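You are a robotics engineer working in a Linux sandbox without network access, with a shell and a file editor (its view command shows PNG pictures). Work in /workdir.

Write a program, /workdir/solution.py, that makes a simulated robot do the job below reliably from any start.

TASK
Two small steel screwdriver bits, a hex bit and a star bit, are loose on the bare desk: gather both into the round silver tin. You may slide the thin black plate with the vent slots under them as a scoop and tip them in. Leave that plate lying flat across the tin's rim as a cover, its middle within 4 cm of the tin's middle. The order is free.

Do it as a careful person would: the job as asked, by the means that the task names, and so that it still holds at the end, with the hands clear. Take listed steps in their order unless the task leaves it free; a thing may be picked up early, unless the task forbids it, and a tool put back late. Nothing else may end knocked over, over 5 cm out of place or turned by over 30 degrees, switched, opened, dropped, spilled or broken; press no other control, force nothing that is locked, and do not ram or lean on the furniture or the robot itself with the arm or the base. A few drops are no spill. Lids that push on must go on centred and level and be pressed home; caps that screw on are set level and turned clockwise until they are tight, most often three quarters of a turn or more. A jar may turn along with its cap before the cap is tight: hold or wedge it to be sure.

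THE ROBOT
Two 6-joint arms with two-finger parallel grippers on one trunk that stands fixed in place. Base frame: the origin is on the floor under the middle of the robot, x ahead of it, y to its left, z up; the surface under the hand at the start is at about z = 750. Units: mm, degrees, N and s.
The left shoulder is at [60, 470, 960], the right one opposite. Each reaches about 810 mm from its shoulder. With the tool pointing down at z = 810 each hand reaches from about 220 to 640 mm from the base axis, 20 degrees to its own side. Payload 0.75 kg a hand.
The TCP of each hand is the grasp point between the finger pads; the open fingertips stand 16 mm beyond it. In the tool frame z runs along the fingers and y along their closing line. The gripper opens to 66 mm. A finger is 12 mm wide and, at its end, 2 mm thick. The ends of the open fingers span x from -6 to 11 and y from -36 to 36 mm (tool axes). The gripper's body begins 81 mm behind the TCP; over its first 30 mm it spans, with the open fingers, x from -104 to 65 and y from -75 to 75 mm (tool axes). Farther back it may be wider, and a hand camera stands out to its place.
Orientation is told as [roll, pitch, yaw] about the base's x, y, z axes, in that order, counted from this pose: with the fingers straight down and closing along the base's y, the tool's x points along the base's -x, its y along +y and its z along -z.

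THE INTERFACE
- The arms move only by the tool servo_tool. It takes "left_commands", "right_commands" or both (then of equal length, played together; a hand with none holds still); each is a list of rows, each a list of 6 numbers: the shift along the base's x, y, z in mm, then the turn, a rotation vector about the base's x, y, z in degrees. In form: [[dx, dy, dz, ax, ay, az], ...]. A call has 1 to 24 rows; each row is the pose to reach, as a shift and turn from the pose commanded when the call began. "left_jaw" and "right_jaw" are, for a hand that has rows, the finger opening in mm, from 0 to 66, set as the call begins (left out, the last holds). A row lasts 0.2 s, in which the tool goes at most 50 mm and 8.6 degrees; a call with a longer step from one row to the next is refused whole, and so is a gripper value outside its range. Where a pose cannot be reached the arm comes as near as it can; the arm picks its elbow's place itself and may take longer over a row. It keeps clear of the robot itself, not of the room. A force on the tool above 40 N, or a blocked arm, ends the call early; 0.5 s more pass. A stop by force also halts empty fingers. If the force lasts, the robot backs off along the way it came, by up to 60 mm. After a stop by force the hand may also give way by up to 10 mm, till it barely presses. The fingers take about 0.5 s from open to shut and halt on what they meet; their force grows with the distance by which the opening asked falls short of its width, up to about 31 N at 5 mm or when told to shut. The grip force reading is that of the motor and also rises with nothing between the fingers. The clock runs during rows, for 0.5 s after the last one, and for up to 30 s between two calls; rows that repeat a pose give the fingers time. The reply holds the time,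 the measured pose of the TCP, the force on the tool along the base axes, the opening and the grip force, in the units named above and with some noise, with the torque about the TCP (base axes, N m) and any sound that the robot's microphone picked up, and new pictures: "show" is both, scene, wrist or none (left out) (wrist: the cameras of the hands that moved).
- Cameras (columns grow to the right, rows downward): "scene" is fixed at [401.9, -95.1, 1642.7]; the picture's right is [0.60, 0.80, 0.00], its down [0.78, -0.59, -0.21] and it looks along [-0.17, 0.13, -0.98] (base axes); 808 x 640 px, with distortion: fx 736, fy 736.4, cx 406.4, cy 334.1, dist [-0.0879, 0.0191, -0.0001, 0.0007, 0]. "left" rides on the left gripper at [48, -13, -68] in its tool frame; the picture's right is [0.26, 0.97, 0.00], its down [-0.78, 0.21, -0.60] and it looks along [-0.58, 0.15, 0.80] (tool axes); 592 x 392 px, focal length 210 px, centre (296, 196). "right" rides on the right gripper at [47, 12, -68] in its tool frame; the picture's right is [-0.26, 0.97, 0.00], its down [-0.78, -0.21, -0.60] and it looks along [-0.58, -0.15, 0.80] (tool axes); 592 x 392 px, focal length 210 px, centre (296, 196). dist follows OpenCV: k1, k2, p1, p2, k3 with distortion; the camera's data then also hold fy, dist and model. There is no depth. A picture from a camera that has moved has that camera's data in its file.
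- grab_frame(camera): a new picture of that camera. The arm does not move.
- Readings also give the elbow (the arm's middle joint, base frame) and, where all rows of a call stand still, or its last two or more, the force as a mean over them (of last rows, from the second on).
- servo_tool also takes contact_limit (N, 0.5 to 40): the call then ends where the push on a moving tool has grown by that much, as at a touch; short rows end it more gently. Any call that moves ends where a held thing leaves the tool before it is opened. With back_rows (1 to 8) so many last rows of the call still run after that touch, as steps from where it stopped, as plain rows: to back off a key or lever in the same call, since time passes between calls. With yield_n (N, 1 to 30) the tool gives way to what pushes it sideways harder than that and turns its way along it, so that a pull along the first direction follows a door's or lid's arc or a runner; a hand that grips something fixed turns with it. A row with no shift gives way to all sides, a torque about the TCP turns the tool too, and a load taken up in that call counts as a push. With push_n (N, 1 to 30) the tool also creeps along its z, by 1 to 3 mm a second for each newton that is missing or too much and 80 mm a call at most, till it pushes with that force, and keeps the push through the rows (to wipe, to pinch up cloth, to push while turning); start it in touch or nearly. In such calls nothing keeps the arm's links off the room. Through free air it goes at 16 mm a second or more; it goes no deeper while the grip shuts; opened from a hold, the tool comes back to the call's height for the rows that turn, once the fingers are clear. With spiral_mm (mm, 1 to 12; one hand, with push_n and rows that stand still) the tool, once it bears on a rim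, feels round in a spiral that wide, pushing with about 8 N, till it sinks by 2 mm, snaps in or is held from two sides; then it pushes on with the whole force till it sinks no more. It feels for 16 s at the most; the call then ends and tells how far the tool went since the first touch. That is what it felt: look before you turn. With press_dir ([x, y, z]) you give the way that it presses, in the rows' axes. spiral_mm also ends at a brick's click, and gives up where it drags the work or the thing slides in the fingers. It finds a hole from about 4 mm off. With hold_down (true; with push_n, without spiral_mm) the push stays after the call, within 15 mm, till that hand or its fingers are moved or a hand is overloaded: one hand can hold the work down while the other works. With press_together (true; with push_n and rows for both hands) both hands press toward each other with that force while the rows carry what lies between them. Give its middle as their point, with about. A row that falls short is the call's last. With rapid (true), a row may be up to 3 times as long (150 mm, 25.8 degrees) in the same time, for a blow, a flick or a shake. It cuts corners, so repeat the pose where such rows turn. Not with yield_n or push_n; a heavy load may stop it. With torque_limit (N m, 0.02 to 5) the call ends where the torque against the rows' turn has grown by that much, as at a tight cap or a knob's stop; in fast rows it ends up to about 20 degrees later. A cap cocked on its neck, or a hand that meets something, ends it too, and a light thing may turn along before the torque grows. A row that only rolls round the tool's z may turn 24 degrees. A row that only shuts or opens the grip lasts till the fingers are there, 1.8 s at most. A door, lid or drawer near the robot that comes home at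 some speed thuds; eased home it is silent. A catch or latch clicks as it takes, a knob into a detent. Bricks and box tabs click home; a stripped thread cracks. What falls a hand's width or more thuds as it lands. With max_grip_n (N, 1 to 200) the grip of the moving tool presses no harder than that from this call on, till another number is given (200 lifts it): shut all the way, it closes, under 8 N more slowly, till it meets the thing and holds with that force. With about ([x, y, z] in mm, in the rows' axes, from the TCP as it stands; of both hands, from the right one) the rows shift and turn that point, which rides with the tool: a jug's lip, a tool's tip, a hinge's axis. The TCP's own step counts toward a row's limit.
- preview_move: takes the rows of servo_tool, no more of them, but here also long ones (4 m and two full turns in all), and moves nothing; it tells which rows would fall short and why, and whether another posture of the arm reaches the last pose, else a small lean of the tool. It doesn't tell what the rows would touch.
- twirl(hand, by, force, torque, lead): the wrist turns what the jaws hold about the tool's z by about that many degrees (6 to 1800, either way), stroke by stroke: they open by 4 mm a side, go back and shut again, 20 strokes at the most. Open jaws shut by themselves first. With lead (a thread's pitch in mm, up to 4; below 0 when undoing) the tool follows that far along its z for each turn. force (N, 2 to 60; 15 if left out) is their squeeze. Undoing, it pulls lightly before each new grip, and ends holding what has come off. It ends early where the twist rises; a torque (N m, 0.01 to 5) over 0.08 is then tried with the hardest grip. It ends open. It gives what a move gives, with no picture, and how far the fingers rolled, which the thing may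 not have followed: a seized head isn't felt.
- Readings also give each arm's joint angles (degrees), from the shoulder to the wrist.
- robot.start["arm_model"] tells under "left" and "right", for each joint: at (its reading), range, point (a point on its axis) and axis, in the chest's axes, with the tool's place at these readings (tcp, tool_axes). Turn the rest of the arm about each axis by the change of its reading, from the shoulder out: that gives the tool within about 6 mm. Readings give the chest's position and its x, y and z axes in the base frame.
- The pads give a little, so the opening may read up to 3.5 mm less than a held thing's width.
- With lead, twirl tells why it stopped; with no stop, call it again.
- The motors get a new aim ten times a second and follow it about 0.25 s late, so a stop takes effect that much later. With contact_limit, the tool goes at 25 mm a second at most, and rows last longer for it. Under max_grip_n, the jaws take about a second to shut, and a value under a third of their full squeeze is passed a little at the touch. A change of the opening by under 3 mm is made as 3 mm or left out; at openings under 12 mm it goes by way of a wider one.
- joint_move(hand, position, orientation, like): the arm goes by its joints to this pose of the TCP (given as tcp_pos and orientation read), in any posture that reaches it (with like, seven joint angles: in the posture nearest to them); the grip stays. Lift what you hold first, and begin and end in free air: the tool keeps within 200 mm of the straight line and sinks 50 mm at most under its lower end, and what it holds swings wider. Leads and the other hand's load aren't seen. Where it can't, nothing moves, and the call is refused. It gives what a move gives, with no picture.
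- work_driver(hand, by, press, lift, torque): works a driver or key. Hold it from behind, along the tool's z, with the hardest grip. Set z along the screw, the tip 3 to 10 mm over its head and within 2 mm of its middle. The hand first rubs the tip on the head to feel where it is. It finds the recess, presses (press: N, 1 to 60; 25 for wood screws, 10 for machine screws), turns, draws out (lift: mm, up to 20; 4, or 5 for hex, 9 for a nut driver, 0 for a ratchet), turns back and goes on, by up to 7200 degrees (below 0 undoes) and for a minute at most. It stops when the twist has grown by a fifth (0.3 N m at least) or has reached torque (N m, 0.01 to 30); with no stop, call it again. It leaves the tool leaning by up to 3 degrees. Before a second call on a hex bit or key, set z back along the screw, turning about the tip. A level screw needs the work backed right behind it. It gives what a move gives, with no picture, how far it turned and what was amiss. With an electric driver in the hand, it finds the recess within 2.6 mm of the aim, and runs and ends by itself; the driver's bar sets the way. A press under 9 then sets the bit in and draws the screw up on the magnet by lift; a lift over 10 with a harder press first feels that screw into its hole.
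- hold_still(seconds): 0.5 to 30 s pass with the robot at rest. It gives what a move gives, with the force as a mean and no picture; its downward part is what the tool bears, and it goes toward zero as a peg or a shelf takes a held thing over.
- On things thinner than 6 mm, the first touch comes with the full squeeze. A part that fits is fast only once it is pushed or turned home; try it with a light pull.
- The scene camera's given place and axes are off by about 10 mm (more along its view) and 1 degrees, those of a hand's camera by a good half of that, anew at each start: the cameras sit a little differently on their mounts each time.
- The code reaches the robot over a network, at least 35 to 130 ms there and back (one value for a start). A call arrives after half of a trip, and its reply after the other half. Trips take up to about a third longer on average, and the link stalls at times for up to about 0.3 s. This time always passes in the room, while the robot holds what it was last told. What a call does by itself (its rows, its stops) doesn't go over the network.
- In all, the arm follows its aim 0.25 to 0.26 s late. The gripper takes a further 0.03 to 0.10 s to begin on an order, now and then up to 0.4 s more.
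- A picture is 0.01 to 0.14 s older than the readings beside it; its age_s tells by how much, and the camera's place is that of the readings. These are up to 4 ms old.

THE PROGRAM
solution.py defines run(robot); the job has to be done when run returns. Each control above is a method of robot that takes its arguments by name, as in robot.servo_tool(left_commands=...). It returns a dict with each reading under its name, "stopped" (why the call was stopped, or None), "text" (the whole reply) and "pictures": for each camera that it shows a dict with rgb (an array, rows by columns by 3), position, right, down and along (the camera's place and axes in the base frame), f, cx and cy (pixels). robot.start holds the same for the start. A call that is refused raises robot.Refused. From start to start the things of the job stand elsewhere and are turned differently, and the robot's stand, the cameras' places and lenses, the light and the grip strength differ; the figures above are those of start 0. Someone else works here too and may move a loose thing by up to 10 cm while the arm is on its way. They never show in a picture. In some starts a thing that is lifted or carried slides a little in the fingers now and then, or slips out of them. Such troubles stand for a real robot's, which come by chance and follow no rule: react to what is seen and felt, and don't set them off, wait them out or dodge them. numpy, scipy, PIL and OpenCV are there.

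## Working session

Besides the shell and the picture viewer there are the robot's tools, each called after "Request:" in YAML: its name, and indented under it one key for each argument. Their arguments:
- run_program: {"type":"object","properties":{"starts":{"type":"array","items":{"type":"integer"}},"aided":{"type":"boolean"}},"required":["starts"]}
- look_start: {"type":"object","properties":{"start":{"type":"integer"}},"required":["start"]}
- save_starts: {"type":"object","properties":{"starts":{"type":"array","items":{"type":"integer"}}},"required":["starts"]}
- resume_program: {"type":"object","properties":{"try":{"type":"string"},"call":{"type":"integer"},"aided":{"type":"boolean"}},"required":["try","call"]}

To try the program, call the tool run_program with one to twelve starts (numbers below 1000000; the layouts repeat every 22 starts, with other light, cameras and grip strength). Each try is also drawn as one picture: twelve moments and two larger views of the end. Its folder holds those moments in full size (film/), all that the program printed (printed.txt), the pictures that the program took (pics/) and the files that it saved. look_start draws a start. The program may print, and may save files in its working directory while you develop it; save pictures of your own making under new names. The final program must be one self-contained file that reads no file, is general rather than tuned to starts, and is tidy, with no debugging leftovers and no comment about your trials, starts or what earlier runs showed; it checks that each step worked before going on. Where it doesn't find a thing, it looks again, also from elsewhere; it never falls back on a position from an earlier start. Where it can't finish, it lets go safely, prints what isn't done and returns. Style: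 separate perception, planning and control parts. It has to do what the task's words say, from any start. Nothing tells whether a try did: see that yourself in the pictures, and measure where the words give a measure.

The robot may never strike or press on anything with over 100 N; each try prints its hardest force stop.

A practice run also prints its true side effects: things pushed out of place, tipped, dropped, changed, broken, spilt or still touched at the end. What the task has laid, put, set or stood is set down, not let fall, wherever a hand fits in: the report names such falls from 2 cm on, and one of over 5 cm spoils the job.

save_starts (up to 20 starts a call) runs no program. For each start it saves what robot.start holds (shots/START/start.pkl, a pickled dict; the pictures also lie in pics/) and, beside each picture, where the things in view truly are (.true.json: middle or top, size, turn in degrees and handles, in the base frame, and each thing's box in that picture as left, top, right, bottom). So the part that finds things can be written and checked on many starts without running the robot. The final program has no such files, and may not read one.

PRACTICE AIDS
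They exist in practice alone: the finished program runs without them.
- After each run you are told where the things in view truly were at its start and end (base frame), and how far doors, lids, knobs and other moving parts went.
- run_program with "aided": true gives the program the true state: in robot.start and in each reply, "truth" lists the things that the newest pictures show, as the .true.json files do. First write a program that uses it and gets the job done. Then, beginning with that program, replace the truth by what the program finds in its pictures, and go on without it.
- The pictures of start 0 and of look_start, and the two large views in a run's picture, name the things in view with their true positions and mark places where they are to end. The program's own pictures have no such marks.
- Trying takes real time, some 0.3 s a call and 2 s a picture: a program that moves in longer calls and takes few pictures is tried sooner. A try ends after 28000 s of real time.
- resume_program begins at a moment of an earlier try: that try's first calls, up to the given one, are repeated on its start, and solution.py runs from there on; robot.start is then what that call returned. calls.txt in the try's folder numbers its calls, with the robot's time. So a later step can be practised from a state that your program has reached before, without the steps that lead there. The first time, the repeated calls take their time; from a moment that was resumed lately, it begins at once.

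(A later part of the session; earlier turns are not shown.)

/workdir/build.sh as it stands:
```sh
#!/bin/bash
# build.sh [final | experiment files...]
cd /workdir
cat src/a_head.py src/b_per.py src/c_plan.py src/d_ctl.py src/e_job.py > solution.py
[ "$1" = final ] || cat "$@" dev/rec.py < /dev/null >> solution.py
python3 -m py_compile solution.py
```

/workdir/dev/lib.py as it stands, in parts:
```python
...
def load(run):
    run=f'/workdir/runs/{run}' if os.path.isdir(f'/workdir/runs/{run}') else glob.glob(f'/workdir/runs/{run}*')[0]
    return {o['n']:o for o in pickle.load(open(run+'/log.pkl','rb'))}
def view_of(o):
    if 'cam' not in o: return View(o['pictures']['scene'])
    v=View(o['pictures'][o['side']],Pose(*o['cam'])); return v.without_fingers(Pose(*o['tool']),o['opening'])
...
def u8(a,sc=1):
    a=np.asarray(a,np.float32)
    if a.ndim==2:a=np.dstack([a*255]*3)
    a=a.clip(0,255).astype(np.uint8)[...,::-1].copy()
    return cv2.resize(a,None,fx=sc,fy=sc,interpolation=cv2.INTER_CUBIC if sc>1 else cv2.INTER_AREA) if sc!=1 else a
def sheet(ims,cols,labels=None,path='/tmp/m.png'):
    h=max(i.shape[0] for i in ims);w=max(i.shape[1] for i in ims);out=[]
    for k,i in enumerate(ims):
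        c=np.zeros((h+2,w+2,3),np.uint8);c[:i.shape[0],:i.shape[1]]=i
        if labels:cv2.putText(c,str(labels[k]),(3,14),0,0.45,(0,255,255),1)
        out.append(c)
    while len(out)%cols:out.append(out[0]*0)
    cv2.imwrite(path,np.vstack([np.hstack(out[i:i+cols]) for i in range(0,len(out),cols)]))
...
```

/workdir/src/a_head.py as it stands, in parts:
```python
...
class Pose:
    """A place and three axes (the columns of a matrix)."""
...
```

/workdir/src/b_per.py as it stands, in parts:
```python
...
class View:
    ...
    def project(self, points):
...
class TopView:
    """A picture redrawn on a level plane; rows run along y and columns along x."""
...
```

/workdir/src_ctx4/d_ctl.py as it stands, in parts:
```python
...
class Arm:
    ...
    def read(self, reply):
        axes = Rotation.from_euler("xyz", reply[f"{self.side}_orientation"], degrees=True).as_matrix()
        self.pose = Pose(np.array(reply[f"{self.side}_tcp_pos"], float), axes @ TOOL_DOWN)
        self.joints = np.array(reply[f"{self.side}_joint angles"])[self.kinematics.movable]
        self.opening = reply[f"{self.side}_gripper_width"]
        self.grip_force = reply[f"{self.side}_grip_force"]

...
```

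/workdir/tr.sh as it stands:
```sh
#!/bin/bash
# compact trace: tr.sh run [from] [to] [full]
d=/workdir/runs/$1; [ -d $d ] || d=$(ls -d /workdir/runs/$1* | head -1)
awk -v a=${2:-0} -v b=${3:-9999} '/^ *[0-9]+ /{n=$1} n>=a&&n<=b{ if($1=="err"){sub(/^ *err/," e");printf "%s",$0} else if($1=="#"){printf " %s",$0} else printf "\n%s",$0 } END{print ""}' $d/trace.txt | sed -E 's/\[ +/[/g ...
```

```bash
cd /workdir && OMP_NUM_THREADS=1 python3 dev/followtest.py 012 014 015 016 | cut -c1-190
```

```text
012_start4 86 g [398.9 235.6 750.1] n[ 1.3 -2.4] | old None | new None
012_start8 283 H g [400.3  7.6 770.8] n[-7.1 17.4] | old [403.3  7.9 769.4] y-66 n[-7.6 17.5] 62/66 | new [402.7  8.8 771.1] n[-7.6 18.9] 54/54
012_start8 375 H g [425.5 -59.1 799.7] n[0.2 0.1] | old [426.3 -59.8 797. ] y-55 n[-0.8 -2.2] 109/121 | new [426.3 -59.8 797.1] n[-0.8 -2.1] 109/121
014_start14 14 g [400.5 171.8 753.5] n[-1.3 2.2] | old [401.5 178.5 753.5] y-86 n[-0.9 0.7] 110/110 | new [401.5 178.5 753.5] n[-0.9 0.7] 110/110
014_start5 43 g [374. -20.8 771.6] n[ 5.1 -21. ] | old [374.5 -21.3 771.2] y-77 n[ 5.7 -20.6] 94/138 | new [374.5 -21.2 771.2] n[ 5.7 -20.6] 91/115
014_start5 46 g [374.5 -21.2 771.2] n[ 5.7 -20.6] | old [374. -20.9 771. ] y-77 n[ 6.3 -21. ] 87/138 | new [374. -20.9 771. ] n[ 6.3 -21.1] 87/115
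014_start5 53 g [374. -20.9 771. ] n[ 6.3 -21.1] | old [375.7 -20.2 771. ] y-78 n[ 5.9 -21. ] 42/45 | new [375.7 -20.1 771. ] n[ 6. -21.1] 73/115
014_start5 58 H g [375.7 -34.4 795.4] n[0.3 0.4] | old [373.4 -31.8 800.9] y-76 n[0.3 0.1] 63/107 | new [375.5 -34.5 797.8] n[ 1.2 -0.2] 79/111
014_start7 35 g [345.2  6.6 778.3] n[-0.6 1.9] | old [345.1  7.9 778.5] y-95 n[-0.8 0.9] 65/71 | new [345.1  7.9 778.5] n[-1.  0.9] 79/115
014_start7 40 g [345.1  7.9 778.5] n[-1.  0.9] | old [344.8  8.1 778.6] y-95 n[-0.7 0.7] 67/72 | new [344.8  8.1 778.4] n[-1.1 0.6] 80/115
014_start7 46 g [344.8  8.1 778.4] n[-1.1 0.6] | old [344.7  8. 777.9] y-95 n[-1.5 0.4] 64/71 | new [344.7  8.1 778. ] n[-1.5 0.3] 74/115
015_start10 38 g [348.6 53.5 774. ] n[-6.3 17.5] | old None | new None
015_start10 118 g [357.8 50.5 773. ] n[-4.4 19.9] | old None | new [368.  58.6 776.8] n[-4.5 19.6] 61/77
015_start12 281 g [387.7 20.3 789.6] n[10.6 5.2] | old [388.1 18.9 783.3] y-72 n[-0.7 1.1] 59/64 | new None
015_start12 286 g [388.1 18.9 783.3] n[-0.7 1.1] | old [388.4 19.9 780.8] y-71 n[-0.9 -0.6] 59/71 | new [388.4 20. 781.2] n[-0.6 -0.3] 69/111
015_start12 293 g [388.4 20. 781.2] n[-0.6 -0.3] | old [388.9 19.7 780.9] y-72 n[1.1 0.2] 58/70 | new [388.9 19.7 780.7] n[ 0.5 -0.1] 66/111
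015_start12 298 H g [398.2 -20.2 800.7] n[-0. -0.2] | old [398.3 -20.4 800.7] y-72 n[2.6 0.3] 103/116 | new [398.3 -20.4 800.7] n[2.6 0.3] 103/116
015_start16 35 g [416.  5.2 779.8] n[-0.2 -0.6] | old [415.6  4.4 778.5] y-73 n[-2.4 -1.4] 80/81 | new [415.5  4.6 778.9] n[-2.2 -1.3] 106/115
015_start16 46 g [415.3  4.1 778.3] n[-1.6 -1.3] | old [416.  0.8 777.1] y-73 n[-10.9  1.6] 77/130 | new [415.6  3.7 778.3] n[-1.1 -1.5] 72/106
015_start16 51 H g [442. -19.6 798.3] n[-0.1 0.1] | old [437.8 -9.6 806.8] y-73 n[ 5.2 -3.1] 80/109 | new None
015_start17 68 H g [421.2 17.2 794.2] n[0. 0.1] | old [420.4 17.4 794.4] y-12 n[-0.2 0.2] 77/98 | new [420.4 17.4 794.4] n[-0.2 0.2] 77/98
015_start20 72 H g [387.5 -79.8 795.1] n[-0.5 0.1] | old [387.5 -79.8 794.9] y80 n[-1. -0.1] 83/106 | new [387.5 -79.8 794.9] n[-1. -0.1] 83/106
015_start3 70 g [343.1 48.5 771.5] n[-0.3 19.3] | old [335.4 51.5 782.1] y-92 n[-7.6 26.3] 72/121 | new None
015_start3 73 g [335.4 51.5 782.1] n[-7.6 26.3] | old [334.1 49.5 784.2] y-94 n[13. 24.6] 68/115 | new None
015_start3 77 g [334.1 49.5 784.2] n[13. 24.6] | old [336.7 44.7 777.8] y-93 n[10.2 23.6] 99/138 | new [335.9 47.2 780.7] n[12.3 23.9] 87/115
015_start3 79 g [335.9 47.2 780.7] n[12.3 23.9] | old [335.4 50.4 785.5] y-93 n[17.4 23.3] 89/138 | new [336.4 47. 781. ] n[14.1 23.1] 84/115
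015_start3 84 g [336.4 47. 781. ] n[14.1 23.1] | old None | new [340.8 45.7 774. ] n[13.1 25.5] 64/109
015_start3 95 g [343.2 48.5 772.1] n[-0.6 19.3] | old [340.2 45.1 772.9] y-91 n[ 8.8 20.3] 74/86 | new [339.6 43.8 770.1] n[ 1.3 20.7] 79/111
015_start3 98 g [339.6 43.8 770.1] n[ 1.3 20.7] | old [340.  44.5 771.1] y-91 n[ 1.4 21.5] 80/92 | new [339.9 44.3 770.8] n[ 1.1 21.4] 84/115
015_start3 103 g [339.9 44.3 770.8] n[ 1.1 21.4] | old [339.1 42.8 771.1] y-91 n[ 2.7 21.3] 105/138 | new [339.  43. 771.3] n[ 2. 21.3] 83/115
015_start3 117 g [340.6 53.3 768.8] n[-2. 17.] | old [334.2 49.3 770.6] y-89 n[-4.2 24.1] 75/122 | new [337.7 49.5 768.3] n[-0.3 17.7] 89/113
015_start3 119 g [337.7 49.5 768.3] n[-0.3 17.7] | old [335.7 50.4 775.3] y-87 n[ 7.1 21.5] 101/138 | new [336.3 47.6 771.3] n[ 4. 20.] 89/115
015_start3 122 g [336.3 47.6 771.3] n[ 4. 20.] | old [336.1 48.6 773.1] y-87 n[ 4.8 20.7] 104/138 | new [336.2 48. 772.2] n[ 4.2 20.3] 88/115
015_start3 124 g [336.2 48. 772.2] n[ 4.2 20.3] | old [335.9 48.6 772.8] y-87 n[ 4.6 20.6] 104/138 | new [336.  48.2 772.2] n[ 3.6 20.3] 86/115
015_start3 126 g [336.  48.2 772.2] n[ 3.6 20.3] | old [335.8 53.2 778.4] y-87 n[12.8 21.4] 91/138 | new [336.3 48.1 771.4] n[ 3.9 20. ] 89/115
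015_start3 129 g [336.3 48.1 771.4] n[ 3.9 20. ] | old [337.3 49.7 770.5] y-86 n[ 0.8 19.5] 82/95 | new [337.3 49.5 770.1] n[ 1. 19.3] 88/115
015_start3 135 g [337.3 49.5 770.1] n[ 1. 19.3] | old [336.7 53.2 776.2] y-86 n[ 5.5 21.5] 100/138 | new [337.1 48.7 770. ] n[ 1.9 19. ] 89/115
016_start10 42 g [348.7 51.4 774.3] n[-5.7 18.2] | old [358.7 48.9 779.8] y-84 n[-6.1 17.7] 75/83 | new [358.7 48.8 779.7] n[-6.2 17.6] 75/83
016_start10 60 H g [381.4 -22.4 797.2] n[ 0.2 -0.3] | old [381. -21.6 794.2] y-66 n[ 0.5 -3.1] 94/121 | new [381. -21.6 794.2] n[ 0.5 -3.1] 94/121
016_start12 127 g [399.7 20.2 781.6] n[1.4 0.8] | old [400.2 20.1 782.3] y-94 n[0.8 1.1] 88/115 | new [400.2 20.1 782.2] n[0.8 1.1] 88/115
016_start12 129 g [400.2 20.1 782.2] n[0.8 1.1] | old [401.3 20.5 781.9] y-94 n[1.2 0.9] 78/115 | new [401.3 20.6 782.1] n[1.2 0.9] 78/115
016_start12 134 g [401.3 20.6 782.1] n[1.2 0.9] | old [401.3 20.3 782.2] y-94 n[1.2 0.9] 79/115 | new [401.3 20.3 782.1] n[1.2 0.8] 79/115
016_start12 140 g [401.3 20.3 782.1] n[1.2 0.8] | old [401.9 20.6 781.9] y-94 n[1.2 0.7] 74/115 | new [401.9 20.6 782. ] n[1.2 0.7] 74/115
016_start15 90 H g [430. -42.4 793.4] n[0.2 0.4] | old [430. -42.4 793.3] y-55 74/94 | new [430. -42.4 793.3] n[0. 0.2] 74/94
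016_start18 177 H g [398.8 -39.8 793.3] n[ 0. -0.2] | old [398.4 -32.9 792.6] y-87 n[-0.7 1.6] 70/90 | new [398.4 -32.9 792.6] n[-0.7 1.6] 70/90
016_start3 42 g [343.  53.1 770.7] n[ 1.3 17.7] | old [340.4 54.6 766.7] y-96 n[ 1.7 19.4] 67/85 | new [340.4 54.6 766.9] n[ 1.8 19.5] 67/85
016_start3 46 g [340.4 54.6 766.9] n[ 1.8 19.5] | old [339.7 48.7 769.7] y-96 n[ 5.5 19.3] 86/115 | new [339.7 48.9 769.9] n[ 5.5 19.4] 86/115
016_start3 49 g [339.7 48.9 769.9] n[ 5.5 19.4] | old [340.1 48.9 770.5] y-96 n[ 5.8 19.6] 86/115 | new [340.2 49.2 770.9] n[ 6.4 19.7] 85/115
016_start3 55 g [340.2 49.2 770.9] n[ 6.4 19.7] | old [340.1 48.6 771.1] y-97 n[ 7.3 20.1] 84/108 | new [340.1 48.7 771.2] n[ 7.5 20.1] 84/109
016_start3 60 H g [337.5 -13.8 800. ] n[-0.3 -0.3] | old [337.5 -13.8 798.6] y-94 n[-3.4 -0.8] 104/115 | new [337.5 -13.8 798.6] n[-3.4 -0.8] 104/115
301 50
```

```bash
cd /workdir && ./build.sh
```

```text
(no output)
```

Request:
run_program:
  starts: [40,41,42,43,44,45,53,54]

```text
start 40: the program ran to its end; ended at 143 s after 95 calls; force stops 0; side effects: none; picture: runs/017_start40/film.png
truly, at the start (base frame, mm): hex bit middle [496.0, -140.0, 752.0], turned -90.0 degrees; screw tin middle [396.0, -42.0, 764.0], turned -12.0 degrees; star bit middle [466.0, 50.0, 752.0], turned -90.0 degrees; memory cover middle [400.0, 130.0, 751.0], turned -90.0 degrees; rubber pad middle [426.0, -37.0, 753.0], turned 73.0 degrees; dusting brush middle [468.0, -231.0, 756.0], turned 23.0 degrees; plain netbook right touchpad button middle [354.0, 393.0, 775.0], slid to -0.0 (shut 0.0, open 1.0); toothbrush middle [492.0, -283.0, 756.0], turned 21.0 degrees; stickered netbook lid middle [598.0, 218.0, 782.0], turned to -0.0 degrees (shut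 0.0, open 115.0); stickered netbook top cover middle [593.0, 217.0, 765.0], turned -80.0 degrees; plain netbook left touchpad button middle [335.0, 428.0, 775.0], slid to -0.0 (shut 0.0, open 1.0); stickered netbook middle [605.0, 219.0, 762.0], turned -80.0 degrees
truly, at the end (base frame, mm): screw tin middle [396.0, -42.0, 764.0], turned -12.0 degrees; memory cover middle [393.0, -44.0, 778.0], turned -94.0 degrees; plain netbook left touchpad button middle [335.0, 428.0, 775.0], slid to -0.0 (shut 0.0, open 1.0); plain netbook right touchpad button middle [354.0, 393.0, 775.0], slid to -0.0 (shut 0.0, open 1.0); plain netbook top cover middle [415.0, 449.0, 765.0], turned -61.0 degrees; plain netbook middle [420.0, 452.0, 761.0], turned -61.0 degrees; spare netbook keyboard middle [435.0, -530.0, 752.0], turned -86.0 degrees; plain netbook power button middle [528.0, 390.0, 776.0], slid to -0.0 (shut 0.0, open 1.0); toothbrush middle [492.0, -283.0, 756.0], turned 21.0 degrees; plain netbook lid middle [548.0, 522.0, 843.0], turned to 134.3 degrees (shut 0.0, open 115.0); dusting brush middle [468.0, -231.0, 756.0], turned 23.0 degrees
truly, parts that move: plain netbook right touchpad button slides from 0 (shut) to 1 (open) mm: -0 at the start, -0 to -0 on the way, -0 at the end; stickered netbook lid turns from 0 (shut) to 115 (open) degrees: -0 at the start, -0 to -0 on the way, -0 at the end; plain netbook left touchpad button slides from 0 (shut) to 1 (open) mm: -0 at the start, -0 to -0 on the way, -0 at the end; plain netbook power button slides from 0 (shut) to 1 (open) mm: -0 at the start, -0 to -0 on the way, -0 at the end; plain netbook lid turns from 0 (shut) to 115 (open) degrees: 134.3 at the start, 134.3 to 134.3 on the way, 134.3 at the end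; stickered netbook left touchpad button slides from 0 (shut) to 1 (open) mm: -0 at the start, -0 to -0 on the way, -0 at the end; stickered netbook right touchpad button slides from 0 (shut) to 1 (open) mm: -0 at the start, -0 to -0 on the way, -0 at the end; power supply switch turns from -12 (shut) to 12 (open) degrees: -12 at the start, -12 to -12 on the way, -12 at the end

start 41: the program ran to its end; ended at 206 s after 148 calls; force stops 0; side effects: none; picture: runs/017_start41/film.png
truly, at the start (base frame, mm): hex bit middle [446.0, -140.0, 752.0], turned -90.0 degrees; screw tin middle [389.0, -24.0, 764.0], turned 105.0 degrees; star bit middle [416.0, 50.0, 752.0], turned -90.0 degrees; memory cover middle [350.0, 130.0, 751.0], turned -90.0 degrees; stickered netbook right touchpad button middle [459.0, 181.0, 775.0], slid to -0.0 (shut 0.0, open 1.0); stickered netbook left touchpad button middle [452.0, 221.0, 775.0], slid to -0.0 (shut 0.0, open 1.0); rubber pad middle [371.0, 0.0, 753.0], turned -170.0 degrees; dusting brush middle [418.0, -231.0, 756.0], turned 23.0 degrees; stickered netbook lid middle [548.0, 218.0, 782.0], turned to -0.0 degrees (shut 0.0, open 115.0); stickered netbook top cover middle [543.0, 217.0, 765.0], turned -80.0 degrees; stickered netbook middle [555.0, 219.0, 762.0], turned -80.0 degrees; toothbrush middle [442.0, -283.0, 756.0], turned 21.0 degrees; plain netbook right touchpad button middle [304.0, 393.0, 775.0], slid to -0.0 (shut 0.0, open 1.0); long flat screwdriver middle [484.0, -316.0, 763.0], turned 30.0 degrees; plain netbook power button middle [478.0, 389.0, 776.0], slid to -0.0 (shut 0.0, open 1.0); plain netbook left touchpad button middle [285.0, 428.0, 775.0], slid to -0.0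 (shut 0.0, open 1.0)
truly, at the end (base frame, mm): hex bit middle [384.0, -33.0, 754.0], turned -90.0 degrees; screw tin middle [389.0, -25.0, 764.0], turned 104.0 degrees; memory cover middle [392.0, -24.0, 778.0], turned -72.0 degrees; plain netbook left touchpad button middle [285.0, 428.0, 775.0], slid to -0.0 (shut 0.0, open 1.0); plain netbook right touchpad button middle [304.0, 393.0, 775.0], slid to -0.0 (shut 0.0, open 1.0); plain netbook top cover middle [365.0, 449.0, 765.0], turned -61.0 degrees; plain netbook middle [370.0, 452.0, 761.0], turned -61.0 degrees; spare netbook keyboard middle [385.0, -530.0, 752.0], turned -86.0 degrees; plain netbook power button middle [478.0, 389.0, 776.0], slid to -0.0 (shut 0.0, open 1.0); plain netbook lid middle [498.0, 522.0, 843.0], turned to 134.3 degrees (shut 0.0, open 115.0); toothbrush middle [442.0, -283.0, 756.0], turned 21.0 degrees; dusting brush middle [418.0, -231.0, 756.0], turned 23.0 degrees; long flat screwdriver middle [484.0, -316.0, 763.0], turned 30.0 degrees; stickered netbook lid middle [548.0, 218.0, 782.0], turned to -0.0 degrees (shut 0.0, open 115.0); stickered netbook top cover middle [543.0, 217.0, 765.0], turned -80.0 degrees; stickered netbook middle [555.0, 219.0, 762.0], turned -80.0 degrees
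truly, parts that move: stickered netbook right touchpad button slides from 0 (shut) to 1 (open) mm: -0 at the start, -0 to -0 on the way, -0 at the end; stickered netbook left touchpad button slides from 0 (shut) to 1 (open) mm: -0 at the start, -0 to -0 on the way, -0 at the end; stickered netbook lid turns from 0 (shut) to 115 (open) degrees: -0 at the start, -0 to -0 on the way, -0 at the end; plain netbook right touchpad button slides from 0 (shut) to 1 (open) mm: -0 at the start, -0 to -0 on the way, -0 at the end; plain netbook power button slides from 0 (shut) to 1 (open) mm: -0 at the start, -0 to -0 on the way, -0 at the end; plain netbook left touchpad button slides from 0 (shut) to 1 (open) mm: -0 at the start, -0 to -0 on the way, -0 at the end; plain netbook lid turns from 0 (shut) to 115 (open) degrees: 134.3 at the start, 134.3 to 134.3 on the way, 134.3 at the end
Trying again: the left arm was stopped: stopped in row 6 (left hand): the held thing left the tool; the commanded pose is now the measured one.
Trying again: the left arm was stopped: stopped in row 6 (left hand): the held thing left the tool; the commanded pose is now the measured one.

start 42: the program ran to its end; ended at 271 s after 167 calls; force stops 0; side effects: none; picture: runs/017_start42/film.png
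truly, at the start (base frame, mm): hex bit middle [446.0, -190.0, 752.0], turned -90.0 degrees; screw tin middle [384.0, -70.0, 764.0], turned -107.0 degrees; star bit middle [416.0, 0.0, 752.0], turned -90.0 degrees; memory cover middle [350.0, 80.0, 751.0], turned -90.0 degrees; rubber pad middle [386.0, -100.0, 753.0], turned -22.0 degrees; dusting brush middle [418.0, -281.0, 756.0], turned 23.0 degrees; toothbrush middle [442.0, -333.0, 756.0], turned 21.0 degrees; long flat screwdriver middle [484.0, -366.0, 763.0], turned 30.0 degrees; stickered netbook right touchpad button middle [459.0, 131.0, 775.0], slid to -0.0 (shut 0.0, open 1.0); stickered netbook left touchpad button middle [452.0, 171.0, 775.0], slid to -0.0 (shut 0.0, open 1.0); charging plug middle [636.0, -260.0, 756.0], turned 8.0 degrees; plain netbook right touchpad button middle [304.0, 343.0, 775.0], slid to -0.0 (shut 0.0, open 1.0); stickered netbook lid middle [548.0, 168.0, 782.0], turned to -0.0 degrees (shut 0.0, open 115.0); stickered netbook top cover middle [543.0, 167.0, 765.0], turned -80.0 degrees; stickered netbook middle [555.0, 169.0, 762.0], turned -80.0 degrees; plain netbook left touchpad button middle [285.0, 378.0, 775.0], slid to -0.0 (shut 0.0, open 1.0)
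truly, at the end (base frame, mm): screw tin middle [384.0, -70.0, 764.0], turned -107.0 degrees; memory cover middle [386.0, -72.0, 778.0], turned -76.0 degrees; plain netbook left touchpad button middle [285.0, 378.0, 775.0], slid to -0.0 (shut 0.0, open 1.0); plain netbook right touchpad button middle [304.0, 343.0, 775.0], slid to -0.0 (shut 0.0, open 1.0); plain netbook top cover middle [365.0, 399.0, 765.0], turned -61.0 degrees; plain netbook middle [370.0, 402.0, 761.0], turned -61.0 degrees; plain netbook lid middle [498.0, 472.0, 843.0], turned to 134.3 degrees (shut 0.0, open 115.0); toothbrush middle [442.0, -333.0, 756.0], turned 21.0 degrees; plain netbook power button middle [478.0, 339.0, 776.0], slid to -0.0 (shut 0.0, open 1.0); dusting brush middle [418.0, -281.0, 756.0], turned 23.0 degrees; spare netbook keyboard middle [385.0, -580.0, 752.0], turned -86.0 degrees; long flat screwdriver middle [484.0, -366.0, 763.0], turned 30.0 degrees
truly, parts that move: stickered netbook right touchpad button slides from 0 (shut) to 1 (open) mm: -0 at the start, -0 to -0 on the way, -0 at the end; stickered netbook left touchpad button slides from 0 (shut) to 1 (open) mm: -0 at the start, -0 to -0 on the way, -0 at the end; plain netbook right touchpad button slides from 0 (shut) to 1 (open) mm: -0 at the start, -0 to -0 on the way, -0 at the end; stickered netbook lid turns from 0 (shut) to 115 (open) degrees: -0 at the start, -0 to -0 on the way, -0 at the end; plain netbook left touchpad button slides from 0 (shut) to 1 (open) mm: -0 at the start, -0 to -0 on the way, -0 at the end; plain netbook lid turns from 0 (shut) to 115 (open) degrees: 134.3 at the start, 134.3 to 134.3 on the way, 134.3 at the end; plain netbook power button slides from 0 (shut) to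 1 (open) mm: -0 at the start, -0 to -0 on the way, -0 at the end
Trying again: the bit is no longer where it was.
Trying again: the bit is no longer where it was.
Trying again: the bit is no longer where it was.
Trying again: the bit is no longer where it was.
Trying again: the bit is no longer where it was.
Trying again: the bit is no longer where it was.

start 43: the program ran to its end; ended at 171 s after 120 calls; force stops 0; side effects: none; picture: runs/017_start43/film.png
truly, at the start (base frame, mm): hex bit middle [446.0, -140.0, 752.0], turned -90.0 degrees; screw tin middle [400.0, -13.0, 764.0], turned -111.0 degrees; star bit middle [416.0, 50.0, 752.0], turned -90.0 degrees; memory cover middle [350.0, 130.0, 751.0], turned -90.0 degrees; rubber pad middle [400.0, -43.0, 753.0], turned -26.0 degrees; stickered netbook right touchpad button middle [459.0, 181.0, 775.0], slid to -0.0 (shut 0.0, open 1.0); stickered netbook left touchpad button middle [452.0, 221.0, 775.0], slid to -0.0 (shut 0.0, open 1.0); dusting brush middle [418.0, -231.0, 756.0], turned 23.0 degrees; toothbrush middle [442.0, -283.0, 756.0], turned 21.0 degrees; stickered netbook lid middle [548.0, 218.0, 782.0], turned to -0.0 degrees (shut 0.0, open 115.0); stickered netbook top cover middle [543.0, 217.0, 765.0], turned -80.0 degrees; plain netbook right touchpad button middle [304.0, 393.0, 775.0], slid to -0.0 (shut 0.0, open 1.0); stickered netbook middle [555.0, 219.0, 762.0], turned -80.0 degrees; long flat screwdriver middle [484.0, -316.0, 763.0], turned 30.0 degrees; plain netbook left touchpad button middle [285.0, 428.0, 775.0], slid to -0.0 (shut 0.0, open 1.0); plain netbook power button middle [478.0, 389.0, 776.0], slid to -0.0 (shut 0.0, open 1.0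)
truly, at the end (base frame, mm): screw tin middle [400.0, -14.0, 764.0], turned -111.0 degrees; memory cover middle [398.0, -17.0, 778.0], turned -71.0 degrees; plain netbook left touchpad button middle [285.0, 428.0, 775.0], slid to -0.0 (shut 0.0, open 1.0); plain netbook right touchpad button middle [304.0, 393.0, 775.0], slid to -0.0 (shut 0.0, open 1.0); plain netbook top cover middle [365.0, 449.0, 765.0], turned -61.0 degrees; plain netbook middle [370.0, 452.0, 761.0], turned -61.0 degrees; spare netbook keyboard middle [385.0, -530.0, 752.0], turned -86.0 degrees; plain netbook lid middle [498.0, 522.0, 843.0], turned to 134.3 degrees (shut 0.0, open 115.0); plain netbook power button middle [478.0, 389.0, 776.0], slid to -0.0 (shut 0.0, open 1.0); toothbrush middle [442.0, -283.0, 756.0], turned 21.0 degrees; stickered netbook left touchpad button middle [452.0, 221.0, 775.0], slid to -0.0 (shut 0.0, open 1.0); dusting brush middle [418.0, -231.0, 756.0], turned 23.0 degrees; stickered netbook right touchpad button middle [459.0, 181.0, 775.0], slid to -0.0 (shut 0.0, open 1.0); long flat screwdriver middle [484.0, -316.0, 763.0], turned 30.0 degrees; stickered netbook lid middle [548.0, 218.0, 782.0], turned to -0.0 degrees (shut 0.0, open 115.0); stickered netbook top cover middle [543.0, 217.0, 765.0], turned -80.0 degrees
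truly, parts that move: stickered netbook right touchpad button slides from 0 (shut) to 1 (open) mm: -0 at the start, -0 to -0 on the way, -0 at the end; stickered netbook left touchpad button slides from 0 (shut) to 1 (open) mm: -0 at the start, -0 to -0 on the way, -0 at the end; stickered netbook lid turns from 0 (shut) to 115 (open) degrees: -0 at the start, -0 to -0 on the way, -0 at the end; plain netbook right touchpad button slides from 0 (shut) to 1 (open) mm: -0 at the start, -0 to -0 on the way, -0 at the end; plain netbook left touchpad button slides from 0 (shut) to 1 (open) mm: -0 at the start, -0 to -0 on the way, -0 at the end; plain netbook power button slides from 0 (shut) to 1 (open) mm: -0 at the start, -0 to -0 on the way, -0 at the end; plain netbook lid turns from 0 (shut) to 115 (open) degrees: 134.3 at the start, 134.3 to 134.3 on the way, 134.3 at the end; power supply switch turns from -12 (shut) to 12 (open) degrees: -12 at the start, -12 to -12 on the way, -12 at the end
Trying again: the left arm was stopped: stopped in row 6 (left hand): the held thing left the tool; the commanded pose is now the measured one.

start 44: the program ran to its end; ended at 145 s after 99 calls; force stops 0; side effects: none; picture: runs/017_start44/film.png
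truly, at the start (base frame, mm): hex bit middle [446.0, -140.0, 752.0], turned -90.0 degrees; screw tin middle [394.0, -24.0, 764.0], turned 93.0 degrees; star bit middle [416.0, 50.0, 752.0], turned -90.0 degrees; memory cover middle [350.0, 130.0, 751.0], turned -90.0 degrees; rubber pad middle [381.0, 4.0, 753.0], turned 178.0 degrees; dusting brush middle [418.0, -231.0, 756.0], turned 23.0 degrees; toothbrush middle [442.0, -283.0, 756.0], turned 21.0 degrees; long flat screwdriver middle [484.0, -316.0, 763.0], turned 30.0 degrees; stickered netbook right touchpad button middle [459.0, 182.0, 775.0], slid to -0.0 (shut 0.0, open 1.0); stickered netbook left touchpad button middle [452.0, 221.0, 775.0], slid to -0.0 (shut 0.0, open 1.0); charging plug middle [636.0, -210.0, 756.0], turned 8.0 degrees; stickered netbook lid middle [548.0, 218.0, 782.0], turned to -0.0 degrees (shut 0.0, open 115.0); plain netbook right touchpad button middle [304.0, 393.0, 775.0], slid to -0.0 (shut 0.0, open 1.0); stickered netbook top cover middle [543.0, 217.0, 765.0], turned -80.0 degrees; stickered netbook middle [555.0, 219.0, 762.0], turned -80.0 degrees; plain netbook left touchpad button middle [285.0, 428.0, 775.0], slid to -0.0 (shut 0.0, open 1.0)
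truly, at the end (base frame, mm): screw tin middle [394.0, -24.0, 764.0], turned 93.0 degrees; memory cover middle [399.0, -26.0, 778.0], turned -74.0 degrees; plain netbook left touchpad button middle [285.0, 428.0, 775.0], slid to -0.0 (shut 0.0, open 1.0); plain netbook right touchpad button middle [304.0, 393.0, 775.0], slid to -0.0 (shut 0.0, open 1.0); plain netbook top cover middle [365.0, 449.0, 765.0], turned -61.0 degrees; plain netbook middle [370.0, 452.0, 761.0], turned -61.0 degrees; spare netbook keyboard middle [385.0, -530.0, 752.0], turned -86.0 degrees; plain netbook power button middle [478.0, 390.0, 776.0], slid to -0.0 (shut 0.0, open 1.0); plain netbook lid middle [498.0, 522.0, 843.0], turned to 134.3 degrees (shut 0.0, open 115.0); toothbrush middle [442.0, -283.0, 756.0], turned 21.0 degrees; dusting brush middle [418.0, -231.0, 756.0], turned 23.0 degrees; long flat screwdriver middle [484.0, -316.0, 763.0], turned 30.0 degrees; stickered netbook lid middle [548.0, 218.0, 782.0], turned to -0.0 degrees (shut 0.0, open 115.0); stickered netbook top cover middle [543.0, 217.0, 765.0], turned -80.0 degrees; stickered netbook middle [555.0, 219.0, 762.0], turned -80.0 degrees
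truly, parts that move: stickered netbook right touchpad button slides from 0 (shut) to 1 (open) mm: -0 at the start, -0 to -0 on the way, -0 at the end; stickered netbook left touchpad button slides from 0 (shut) to 1 (open) mm: -0 at the start, -0 to -0 on the way, -0 at the end; stickered netbook lid turns from 0 (shut) to 115 (open) degrees: -0 at the start, -0 to -0 on the way, -0 at the end; plain netbook right touchpad button slides from 0 (shut) to 1 (open) mm: -0 at the start, -0 to -0 on the way, -0 at the end; plain netbook left touchpad button slides from 0 (shut) to 1 (open) mm: -0 at the start, -0 to -0 on the way, -0 at the end; plain netbook power button slides from 0 (shut) to 1 (open) mm: -0 at the start, -0 to -0 on the way, -0 at the end; plain netbook lid turns from 0 (shut) to 115 (open) degrees: 134.3 at the start, 134.3 to 134.3 on the way, 134.3 at the end

start 45: the program ran to its end; ended at 147 s after 105 calls; force stops 0; side effects: none; picture: runs/017_start45/film.png
truly, at the start (base frame, mm): hex bit middle [446.0, -140.0, 752.0], turned -90.0 degrees; screw tin middle [391.0, -50.0, 764.0], turned 46.0 degrees; star bit middle [416.0, 50.0, 752.0], turned -90.0 degrees; memory cover middle [350.0, 130.0, 751.0], turned -90.0 degrees; stickered netbook right touchpad button middle [459.0, 182.0, 775.0], slid to -0.0 (shut 0.0, open 1.0); stickered netbook left touchpad button middle [452.0, 221.0, 775.0], slid to -0.0 (shut 0.0, open 1.0); dusting brush middle [418.0, -231.0, 756.0], turned 23.0 degrees; toothbrush middle [442.0, -283.0, 756.0], turned 21.0 degrees; stickered netbook lid middle [548.0, 218.0, 782.0], turned to -0.0 degrees (shut 0.0, open 115.0); stickered netbook top cover middle [543.0, 217.0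, 765.0], turned -80.0 degrees; rubber pad middle [403.0, -22.0, 753.0], turned 131.0 degrees; stickered netbook middle [555.0, 219.0, 762.0], turned -80.0 degrees; long flat screwdriver middle [484.0, -316.0, 763.0], turned 30.0 degrees; plain netbook right touchpad button middle [304.0, 393.0, 775.0], slid to -0.0 (shut 0.0, open 1.0); plain netbook left touchpad button middle [285.0, 428.0, 775.0], slid to -0.0 (shut 0.0, open 1.0); plain netbook top cover middle [365.0, 449.0, 765.0], turned -61.0 degrees
truly, at the end (base frame, mm): screw tin middle [390.0, -50.0, 764.0], turned 45.0 degrees; memory cover middle [388.0, -52.0, 778.0], turned -80.0 degrees; plain netbook top cover middle [365.0, 449.0, 765.0], turned -61.0 degrees; plain netbook middle [370.0, 452.0, 761.0], turned -61.0 degrees; spare netbook keyboard middle [385.0, -530.0, 752.0], turned -86.0 degrees; toothbrush middle [442.0, -283.0, 756.0], turned 21.0 degrees; stickered netbook left touchpad button middle [452.0, 221.0, 775.0], slid to -0.0 (shut 0.0, open 1.0); dusting brush middle [418.0, -231.0, 756.0], turned 23.0 degrees; stickered netbook right touchpad button middle [459.0, 182.0, 775.0], slid to -0.0 (shut 0.0, open 1.0); long flat screwdriver middle [484.0, -316.0, 763.0], turned 30.0 degrees; stickered netbook lid middle [548.0, 218.0, 782.0], turned to -0.0 degrees (shut 0.0, open 115.0); stickered netbook top cover middle [543.0, 217.0, 765.0], turned -80.0 degrees; stickered netbook middle [555.0, 219.0, 762.0], turned -80.0 degrees
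truly, parts that move: stickered netbook right touchpad button slides from 0 (shut) to 1 (open) mm: -0 at the start, -0 to -0 on the way, -0 at the end; stickered netbook left touchpad button slides from 0 (shut) to 1 (open) mm: -0 at the start, -0 to -0 on the way, -0 at the end; stickered netbook lid turns from 0 (shut) to 115 (open) degrees: -0 at the start, -0 to -0 on the way, -0 at the end; plain netbook right touchpad button slides from 0 (shut) to 1 (open) mm: -0 at the start, -0 to -0 on the way, -0 at the end; plain netbook left touchpad button slides from 0 (shut) to 1 (open) mm: -0 at the start, -0 to -0 on the way, -0 at the end; plain netbook lid turns from 0 (shut) to 115 (open) degrees: 134.3 at the start, 134.3 to 134.3 on the way, 134.3 at the end; power supply switch turns from -12 (shut) to 12 (open) degrees: -12 at the start, -12 to -12 on the way, -12 at the end; voltage dial turns from 0 (shut) to 240 (open) degrees: 0 at the start, 0 to 0 on the way, 0 at the end

start 53: the program ran to its end; ended at 148 s after 105 calls; force stops 0; side effects: none; picture: runs/017_start53/film.png
truly, at the start (base frame, mm): hex bit middle [446.0, -90.0, 752.0], turned -90.0 degrees; screw tin middle [333.0, 81.0, 764.0], turned -91.0 degrees; star bit middle [416.0, 100.0, 752.0], turned -90.0 degrees; memory cover middle [350.0, 180.0, 751.0], turned -90.0 degrees; rubber pad middle [344.0, 53.0, 753.0], turned -6.0 degrees; dusting brush middle [418.0, -181.0, 756.0], turned 23.0 degrees; stickered netbook right touchpad button middle [459.0, 232.0, 775.0], slid to -0.0 (shut 0.0, open 1.0); stickered netbook lid middle [548.0, 268.0, 782.0], turned to -0.0 degrees (shut 0.0, open 115.0); stickered netbook top cover middle [543.0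, 267.0, 765.0], turned -80.0 degrees; plain netbook right touchpad button middle [304.0, 443.0, 775.0], slid to -0.0 (shut 0.0, open 1.0); toothbrush middle [442.0, -233.0, 756.0], turned 21.0 degrees; stickered netbook middle [555.0, 269.0, 762.0], turned -80.0 degrees; plain netbook top cover middle [365.0, 499.0, 765.0], turned -61.0 degrees; plain netbook middle [370.0, 502.0, 761.0], turned -61.0 degrees; plain netbook left touchpad button middle [285.0, 478.0, 775.0], slid to -0.0 (shut 0.0, open 1.0); plain netbook lid middle [498.0, 572.0, 843.0], turned to 134.3 degrees (shut 0.0, open 115.0)
truly, at the end (base frame, mm): screw tin middle [333.0, 80.0, 764.0], turned -91.0 degrees; star bit middle [326.0, 90.0, 754.0], turned -88.0 degrees; memory cover middle [331.0, 78.0, 778.0], turned -94.0 degrees; plain netbook top cover middle [365.0, 499.0, 765.0], turned -61.0 degrees; plain netbook middle [370.0, 502.0, 761.0], turned -61.0 degrees; spare netbook keyboard middle [385.0, -480.0, 752.0], turned -86.0 degrees; stickered netbook left touchpad button middle [452.0, 271.0, 775.0], slid to -0.0 (shut 0.0, open 1.0); toothbrush middle [442.0, -233.0, 756.0], turned 21.0 degrees; stickered netbook right touchpad button middle [459.0, 232.0, 775.0], slid to -0.0 (shut 0.0, open 1.0); dusting brush middle [418.0, -181.0, 756.0], turned 23.0 degrees; stickered netbook lid middle [548.0, 268.0, 782.0], turned to -0.0 degrees (shut 0.0, open 115.0); stickered netbook top cover middle [543.0, 267.0, 765.0], turned -80.0 degrees; stickered netbook middle [555.0, 269.0, 762.0], turned -80.0 degrees; long flat screwdriver middle [484.0, -266.0, 763.0], turned 30.0 degrees
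truly, parts that move: stickered netbook right touchpad button slides from 0 (shut) to 1 (open) mm: -0 at the start, -0 to -0 on the way, -0 at the end; stickered netbook lid turns from 0 (shut) to 115 (open) degrees: -0 at the start, -0 to -0 on the way, -0 at the end; plain netbook right touchpad button slides from 0 (shut) to 1 (open) mm: -0 at the start, -0 to -0 on the way, -0 at the end; plain netbook left touchpad button slides from 0 (shut) to 1 (open) mm: -0 at the start, -0 to -0 on the way, -0 at the end; plain netbook lid turns from 0 (shut) to 115 (open) degrees: 134.3 at the start, 134.3 to 134.3 on the way, 134.3 at the end; stickered netbook left touchpad button slides from 0 (shut) to 1 (open) mm: -0 at the start, -0 to -0 on the way, -0 at the end; power supply switch turns from -12 (shut) to 12 (open) degrees: -12 at the start, -12 to -12 on the way, -12 at the end; voltage dial turns from 0 (shut) to 240 (open) degrees: 0 at the start, 0 to 0 on the way, 0 at the end

start 54: the program ran to its end; ended at 163 s after 110 calls; force stops 0; side effects: none; picture: runs/017_start54/film.png
truly, at the start (base frame, mm): hex bit middle [446.0, -140.0, 752.0], turned -90.0 degrees; screw tin middle [385.0, -16.0, 764.0], turned 94.0 degrees; star bit middle [416.0, 50.0, 752.0], turned -90.0 degrees; memory cover middle [350.0, 130.0, 751.0], turned -90.0 degrees; dusting brush middle [418.0, -231.0, 756.0], turned 23.0 degrees; toothbrush middle [442.0, -283.0, 756.0], turned 21.0 degrees; rubber pad middle [372.0, 11.0, 753.0], turned 179.0 degrees; long flat screwdriver middle [484.0, -316.0, 763.0], turned 30.0 degrees; stickered netbook right touchpad button middle [459.0, 182.0, 775.0], slid to -0.0 (shut 0.0, open 1.0); charging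 plug middle [636.0, -210.0, 756.0], turned 8.0 degrees; stickered netbook lid middle [548.0, 218.0, 782.0], turned to -0.0 degrees (shut 0.0, open 115.0); stickered netbook top cover middle [543.0, 217.0, 765.0], turned -80.0 degrees; plain netbook right touchpad button middle [304.0, 393.0, 775.0], slid to -0.0 (shut 0.0, open 1.0); stickered netbook middle [555.0, 219.0, 762.0], turned -80.0 degrees; plain netbook left touchpad button middle [285.0, 428.0, 775.0], slid to -0.0 (shut 0.0, open 1.0); plain netbook power button middle [478.0, 390.0, 776.0], slid to -0.0 (shut 0.0, open 1.0)
truly, at the end (base frame, mm): screw tin middle [385.0, -16.0, 764.0], turned 94.0 degrees; memory cover middle [383.0, -19.0, 778.0], turned -78.0 degrees; plain netbook left touchpad button middle [285.0, 428.0, 775.0], slid to -0.0 (shut 0.0, open 1.0); plain netbook right touchpad button middle [304.0, 393.0, 775.0], slid to -0.0 (shut 0.0, open 1.0); plain netbook top cover middle [365.0, 449.0, 765.0], turned -61.0 degrees; plain netbook middle [370.0, 452.0, 761.0], turned -61.0 degrees; plain netbook lid middle [498.0, 522.0, 843.0], turned to 134.3 degrees (shut 0.0, open 115.0); plain netbook power button middle [478.0, 390.0, 776.0], slid to -0.0 (shut 0.0, open 1.0); spare netbook keyboard middle [385.0, -530.0, 752.0], turned -86.0 degrees; toothbrush middle [442.0, -283.0, 756.0], turned 21.0 degrees; dusting brush middle [418.0, -231.0, 756.0], turned 23.0 degrees; long flat screwdriver middle [484.0, -316.0, 763.0], turned 30.0 degrees; stickered netbook lid middle [548.0, 218.0, 782.0], turned to -0.0 degrees (shut 0.0, open 115.0); stickered netbook top cover middle [543.0, 217.0, 765.0], turned -80.0 degrees; stickered netbook middle [555.0, 219.0, 762.0], turned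 -80.0 degrees
truly, parts that move: stickered netbook right touchpad button slides from 0 (shut) to 1 (open) mm: -0 at the start, -0 to -0 on the way, -0 at the end; stickered netbook lid turns from 0 (shut) to 115 (open) degrees: -0 at the start, -0 to -0 on the way, -0 at the end; plain netbook right touchpad button slides from 0 (shut) to 1 (open) mm: -0 at the start, -0 to -0 on the way, -0 at the end; plain netbook left touchpad button slides from 0 (shut) to 1 (open) mm: -0 at the start, -0 to -0 on the way, -0 at the end; plain netbook power button slides from 0 (shut) to 1 (open) mm: -0 at the start, -0 to -0 on the way, -0 at the end; plain netbook lid turns from 0 (shut) to 115 (open) degrees: 134.3 at the start, 134.3 to 134.3 on the way, 134.3 at the end; stickered netbook left touchpad button slides from 0 (shut) to 1 (open) mm: -0 at the start, -0 to -0 on the way, -0 at the end
Trying again: the bit is no longer where it was.
```

```bash
cd /workdir && cat > dev/tins.py <<'EOF'
exec(open('/workdir/dev/lib.py').read())
ims=[];lab=[]
for r in sorted(x for p in sys.argv[1:] for x in glob.glob(f'/workdir/runs/{p}*')):
    L=load(os.path.basename(r))
    o=[o for o in L.values() if any(s[0]=='count_bits_in_tin' for s in o.get('spy',[]))][-1]
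    s=[s for s in o['spy'] if s[0]=='count_bits_in_tin'][0];rim=Pose(*s[2][0])
    ims.append(u8(TopView(view_of(o),rim.at[2]-24,0.5,rim.at,55).rgb));lab.append(os.path.basename(r)[4:]+' n='+s[1])
sheet(ims,6 if len(ims)>8 else 4,lab,'/tmp/t.png')
EOF
python3 dev/tins.py 017; ./tr.sh 017_start42 | cut -c1-200 | grep -v plan_bit | head -30; ./tr.sh 017_start54 | cut -c1-200 | grep -B3 '#!!'
```

```text
 6 picture left # find_bits [[418.5 1.8 752] y-0 s0.41] # find_tin [386 -69.2 777] y0 s0.27 # fit_rim [384.3 -68.4 774.9] y0 n[-1.7 1.7] 48/48 # find_plate [354.5 85.8 751.5]] y85 s0.12 # find_plate [
 8 picture left # find_bits [[418.3 1.1 752] y-0 s0.42]
 10 picture left # find_bits [[418.5 0.3 752] y0 s0.07]
 #!! Trying again: the bit is no longer where it was.
 16 picture left # find_bits [[418 1.8 752] y-0 s0.39] # find_tin [385.5 -67.2 777] y0 s0.28 # fit_rim [385.4 -69 773.3] y0 n[-1.2 2.9] 50/50 # find_plate [354 85.8 751.5]] y85 s0.13 # find_plate [350
 18 picture left # find_bits [[418.5 1 752] y-0 s0.40]
 20 picture left # find_bits [[419 0.2 752] y2 s0.10]
 #!! Trying again: the bit is no longer where it was.
 26 picture left # find_bits [[418.3 1.7 752] y-0 s0.39] # find_tin [503.8 60.7 777] y0 s0.26 # fit_rim None # fit_rim [383.7 -68.5 775.1] y0 n[-2.3 1.3] 47/47 # find_plate [354.3 85.7 751.5]] y85 s0.
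 28 picture left # find_bits [[418.3 1.2 752] y-0 s0.39]
 30 picture left # find_bits [[420.2 0.1 752] y2 s0.11]
 #!! Trying again: the bit is no longer where it was.
 37 picture left # find_bits [[418.5 1.7 752] y-0 s0.38] # find_tin [504 60.7 777] y0 s0.26 # fit_rim None # fit_rim [384.9 -68.9 773.9] y0 n[-2 2.3] 48/48 # find_plate [354.5 85.7 751.5]] y85 s0.13 #
 39 picture left # find_bits [[418.5 0.9 752] y-0 s0.32]
 44 picture left # find_bits []
 #!! Trying again: the bit is no longer where it was.
 50 picture left # find_bits [[418.2 1.7 752] y-0 s0.40] # find_tin [503.7 60.6 777] y0 s0.26 # fit_rim None # fit_rim [385.2 -69 773.1] y0 n[-1.4 3] 48/48 # find_plate [354.2 85.7 751.5]] y85 s0.13 #
 52 picture left # find_bits [[418.7 1 752] y-0 s0.42]
 56 picture left # find_bits [[418.5 0.2 752] y1 s0.08]
 #!! Trying again: the bit is no longer where it was.
 62 picture left # find_bits [[418 1.8 752] y0 s0.41] # find_tin [385.5 -67.2 777] y0 s0.28 # fit_rim [385.3 -68.9 773.2] y0 n[-1 2.8] 50/50 # find_plate [354 85.8 751.5]] y85 s0.14 # find_plate [350 
 64 picture left # find_bits [[418.5 0.9 752] y-0 s0.21]
 67 picture left # find_bits [[418.7 0.2 752] y2 s0.11]
 #!! Trying again: the bit is no longer where it was.
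 73 picture left # find_bits [[417.8 1.9 752] y-0 s0.41] # find_tin [385.3 -67.1 777] y0 s0.27 # fit_rim [384.3 -68.6 774.6] y0 n[-1.1 1.5] 48/48 # find_plate [353.8 85.9 751.5]] y85 s0.13 # find_plat
 75 picture left # find_bits [[418.3 1 752] y-0 s0.44]
 77 picture left # find_bits [[418.5 0.3 752] y1 s0.13]
 84 l p[429.2 0.7 804.3] o[-0.2 -16.2 1.5] Fz-9.9 w3.0 g22 e [-0.6 1.1 -8.6]
 91 picture left # find_tin [384.3 -70.6 779.1] y0 s0.44 # fit_rim [383.8 -68.8 778.9] y0 n[0.5 -0.6] 67/67
 97 picture left # find_tin [381.8 -66.8 779.1] y0 s0.91 # fit_rim [383.8 -68.5 779.7] y0 n[0.1 -0.9] 117/117 # count_bits_in_tin 1
 6 picture left # find_bits [[412.7 39.8 752] y-1 s0.36] # find_tin [501.5 107.2 777] y0 s0.25 # fit_rim None # fit_rim None # find_plate [344.7 119.8 751.5]] y90 s0.11 # find_plate [348.7 107.8 767.7
 8 picture left # find_bits [[413.8 44.2 752] y1 s0.38]
 11 picture left # find_bits [[414.2 44.7 752] y2 s0.08]
 #!! Trying again: the bit is no longer where it was.
```

View /tmp/t.png

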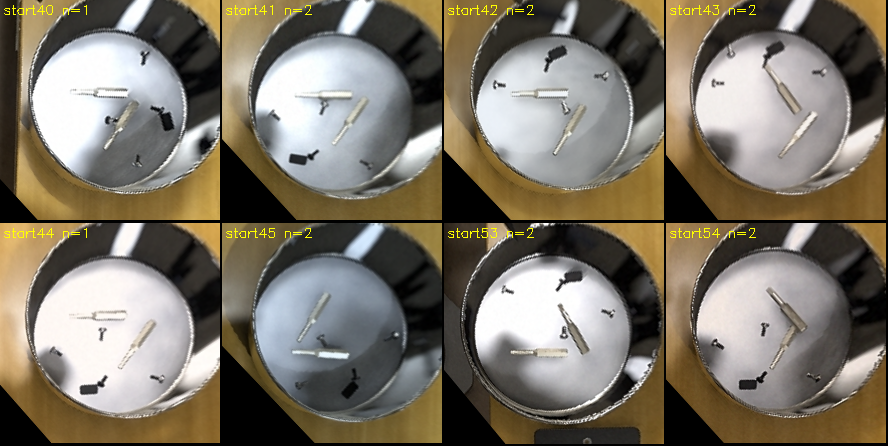

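```bash
cd /workdir && cat > /tmp/a.py <<'EOF'
exec(open('dev/lib.py').read())
ims=[];lab=[]
for run,ns in (('017_start42',(8,10,44)),('017_start54',(11,))):
    L=load(run)
    for n in ns:
        o=L[n];v=view_of(o);a=[s for s in o['spy'] if s[0]=='find_bits'][0][2]
        top=TopView(v,a[0]+2,0.25,a[1],40)
        c=np.round(v.project(a[1])).astype(int)
        ims+= [u8(v.rgb[c[1]-80:c[1]+80,c[0]-80:c[0]+80],2),u8(top.rgb*(0.5+0.5*top.seen[...,None]))];lab+=[f'{run} {n}','top']
sheet(ims,4,lab)
EOF
python3 /tmp/a.py
```

```text
(no output)
```

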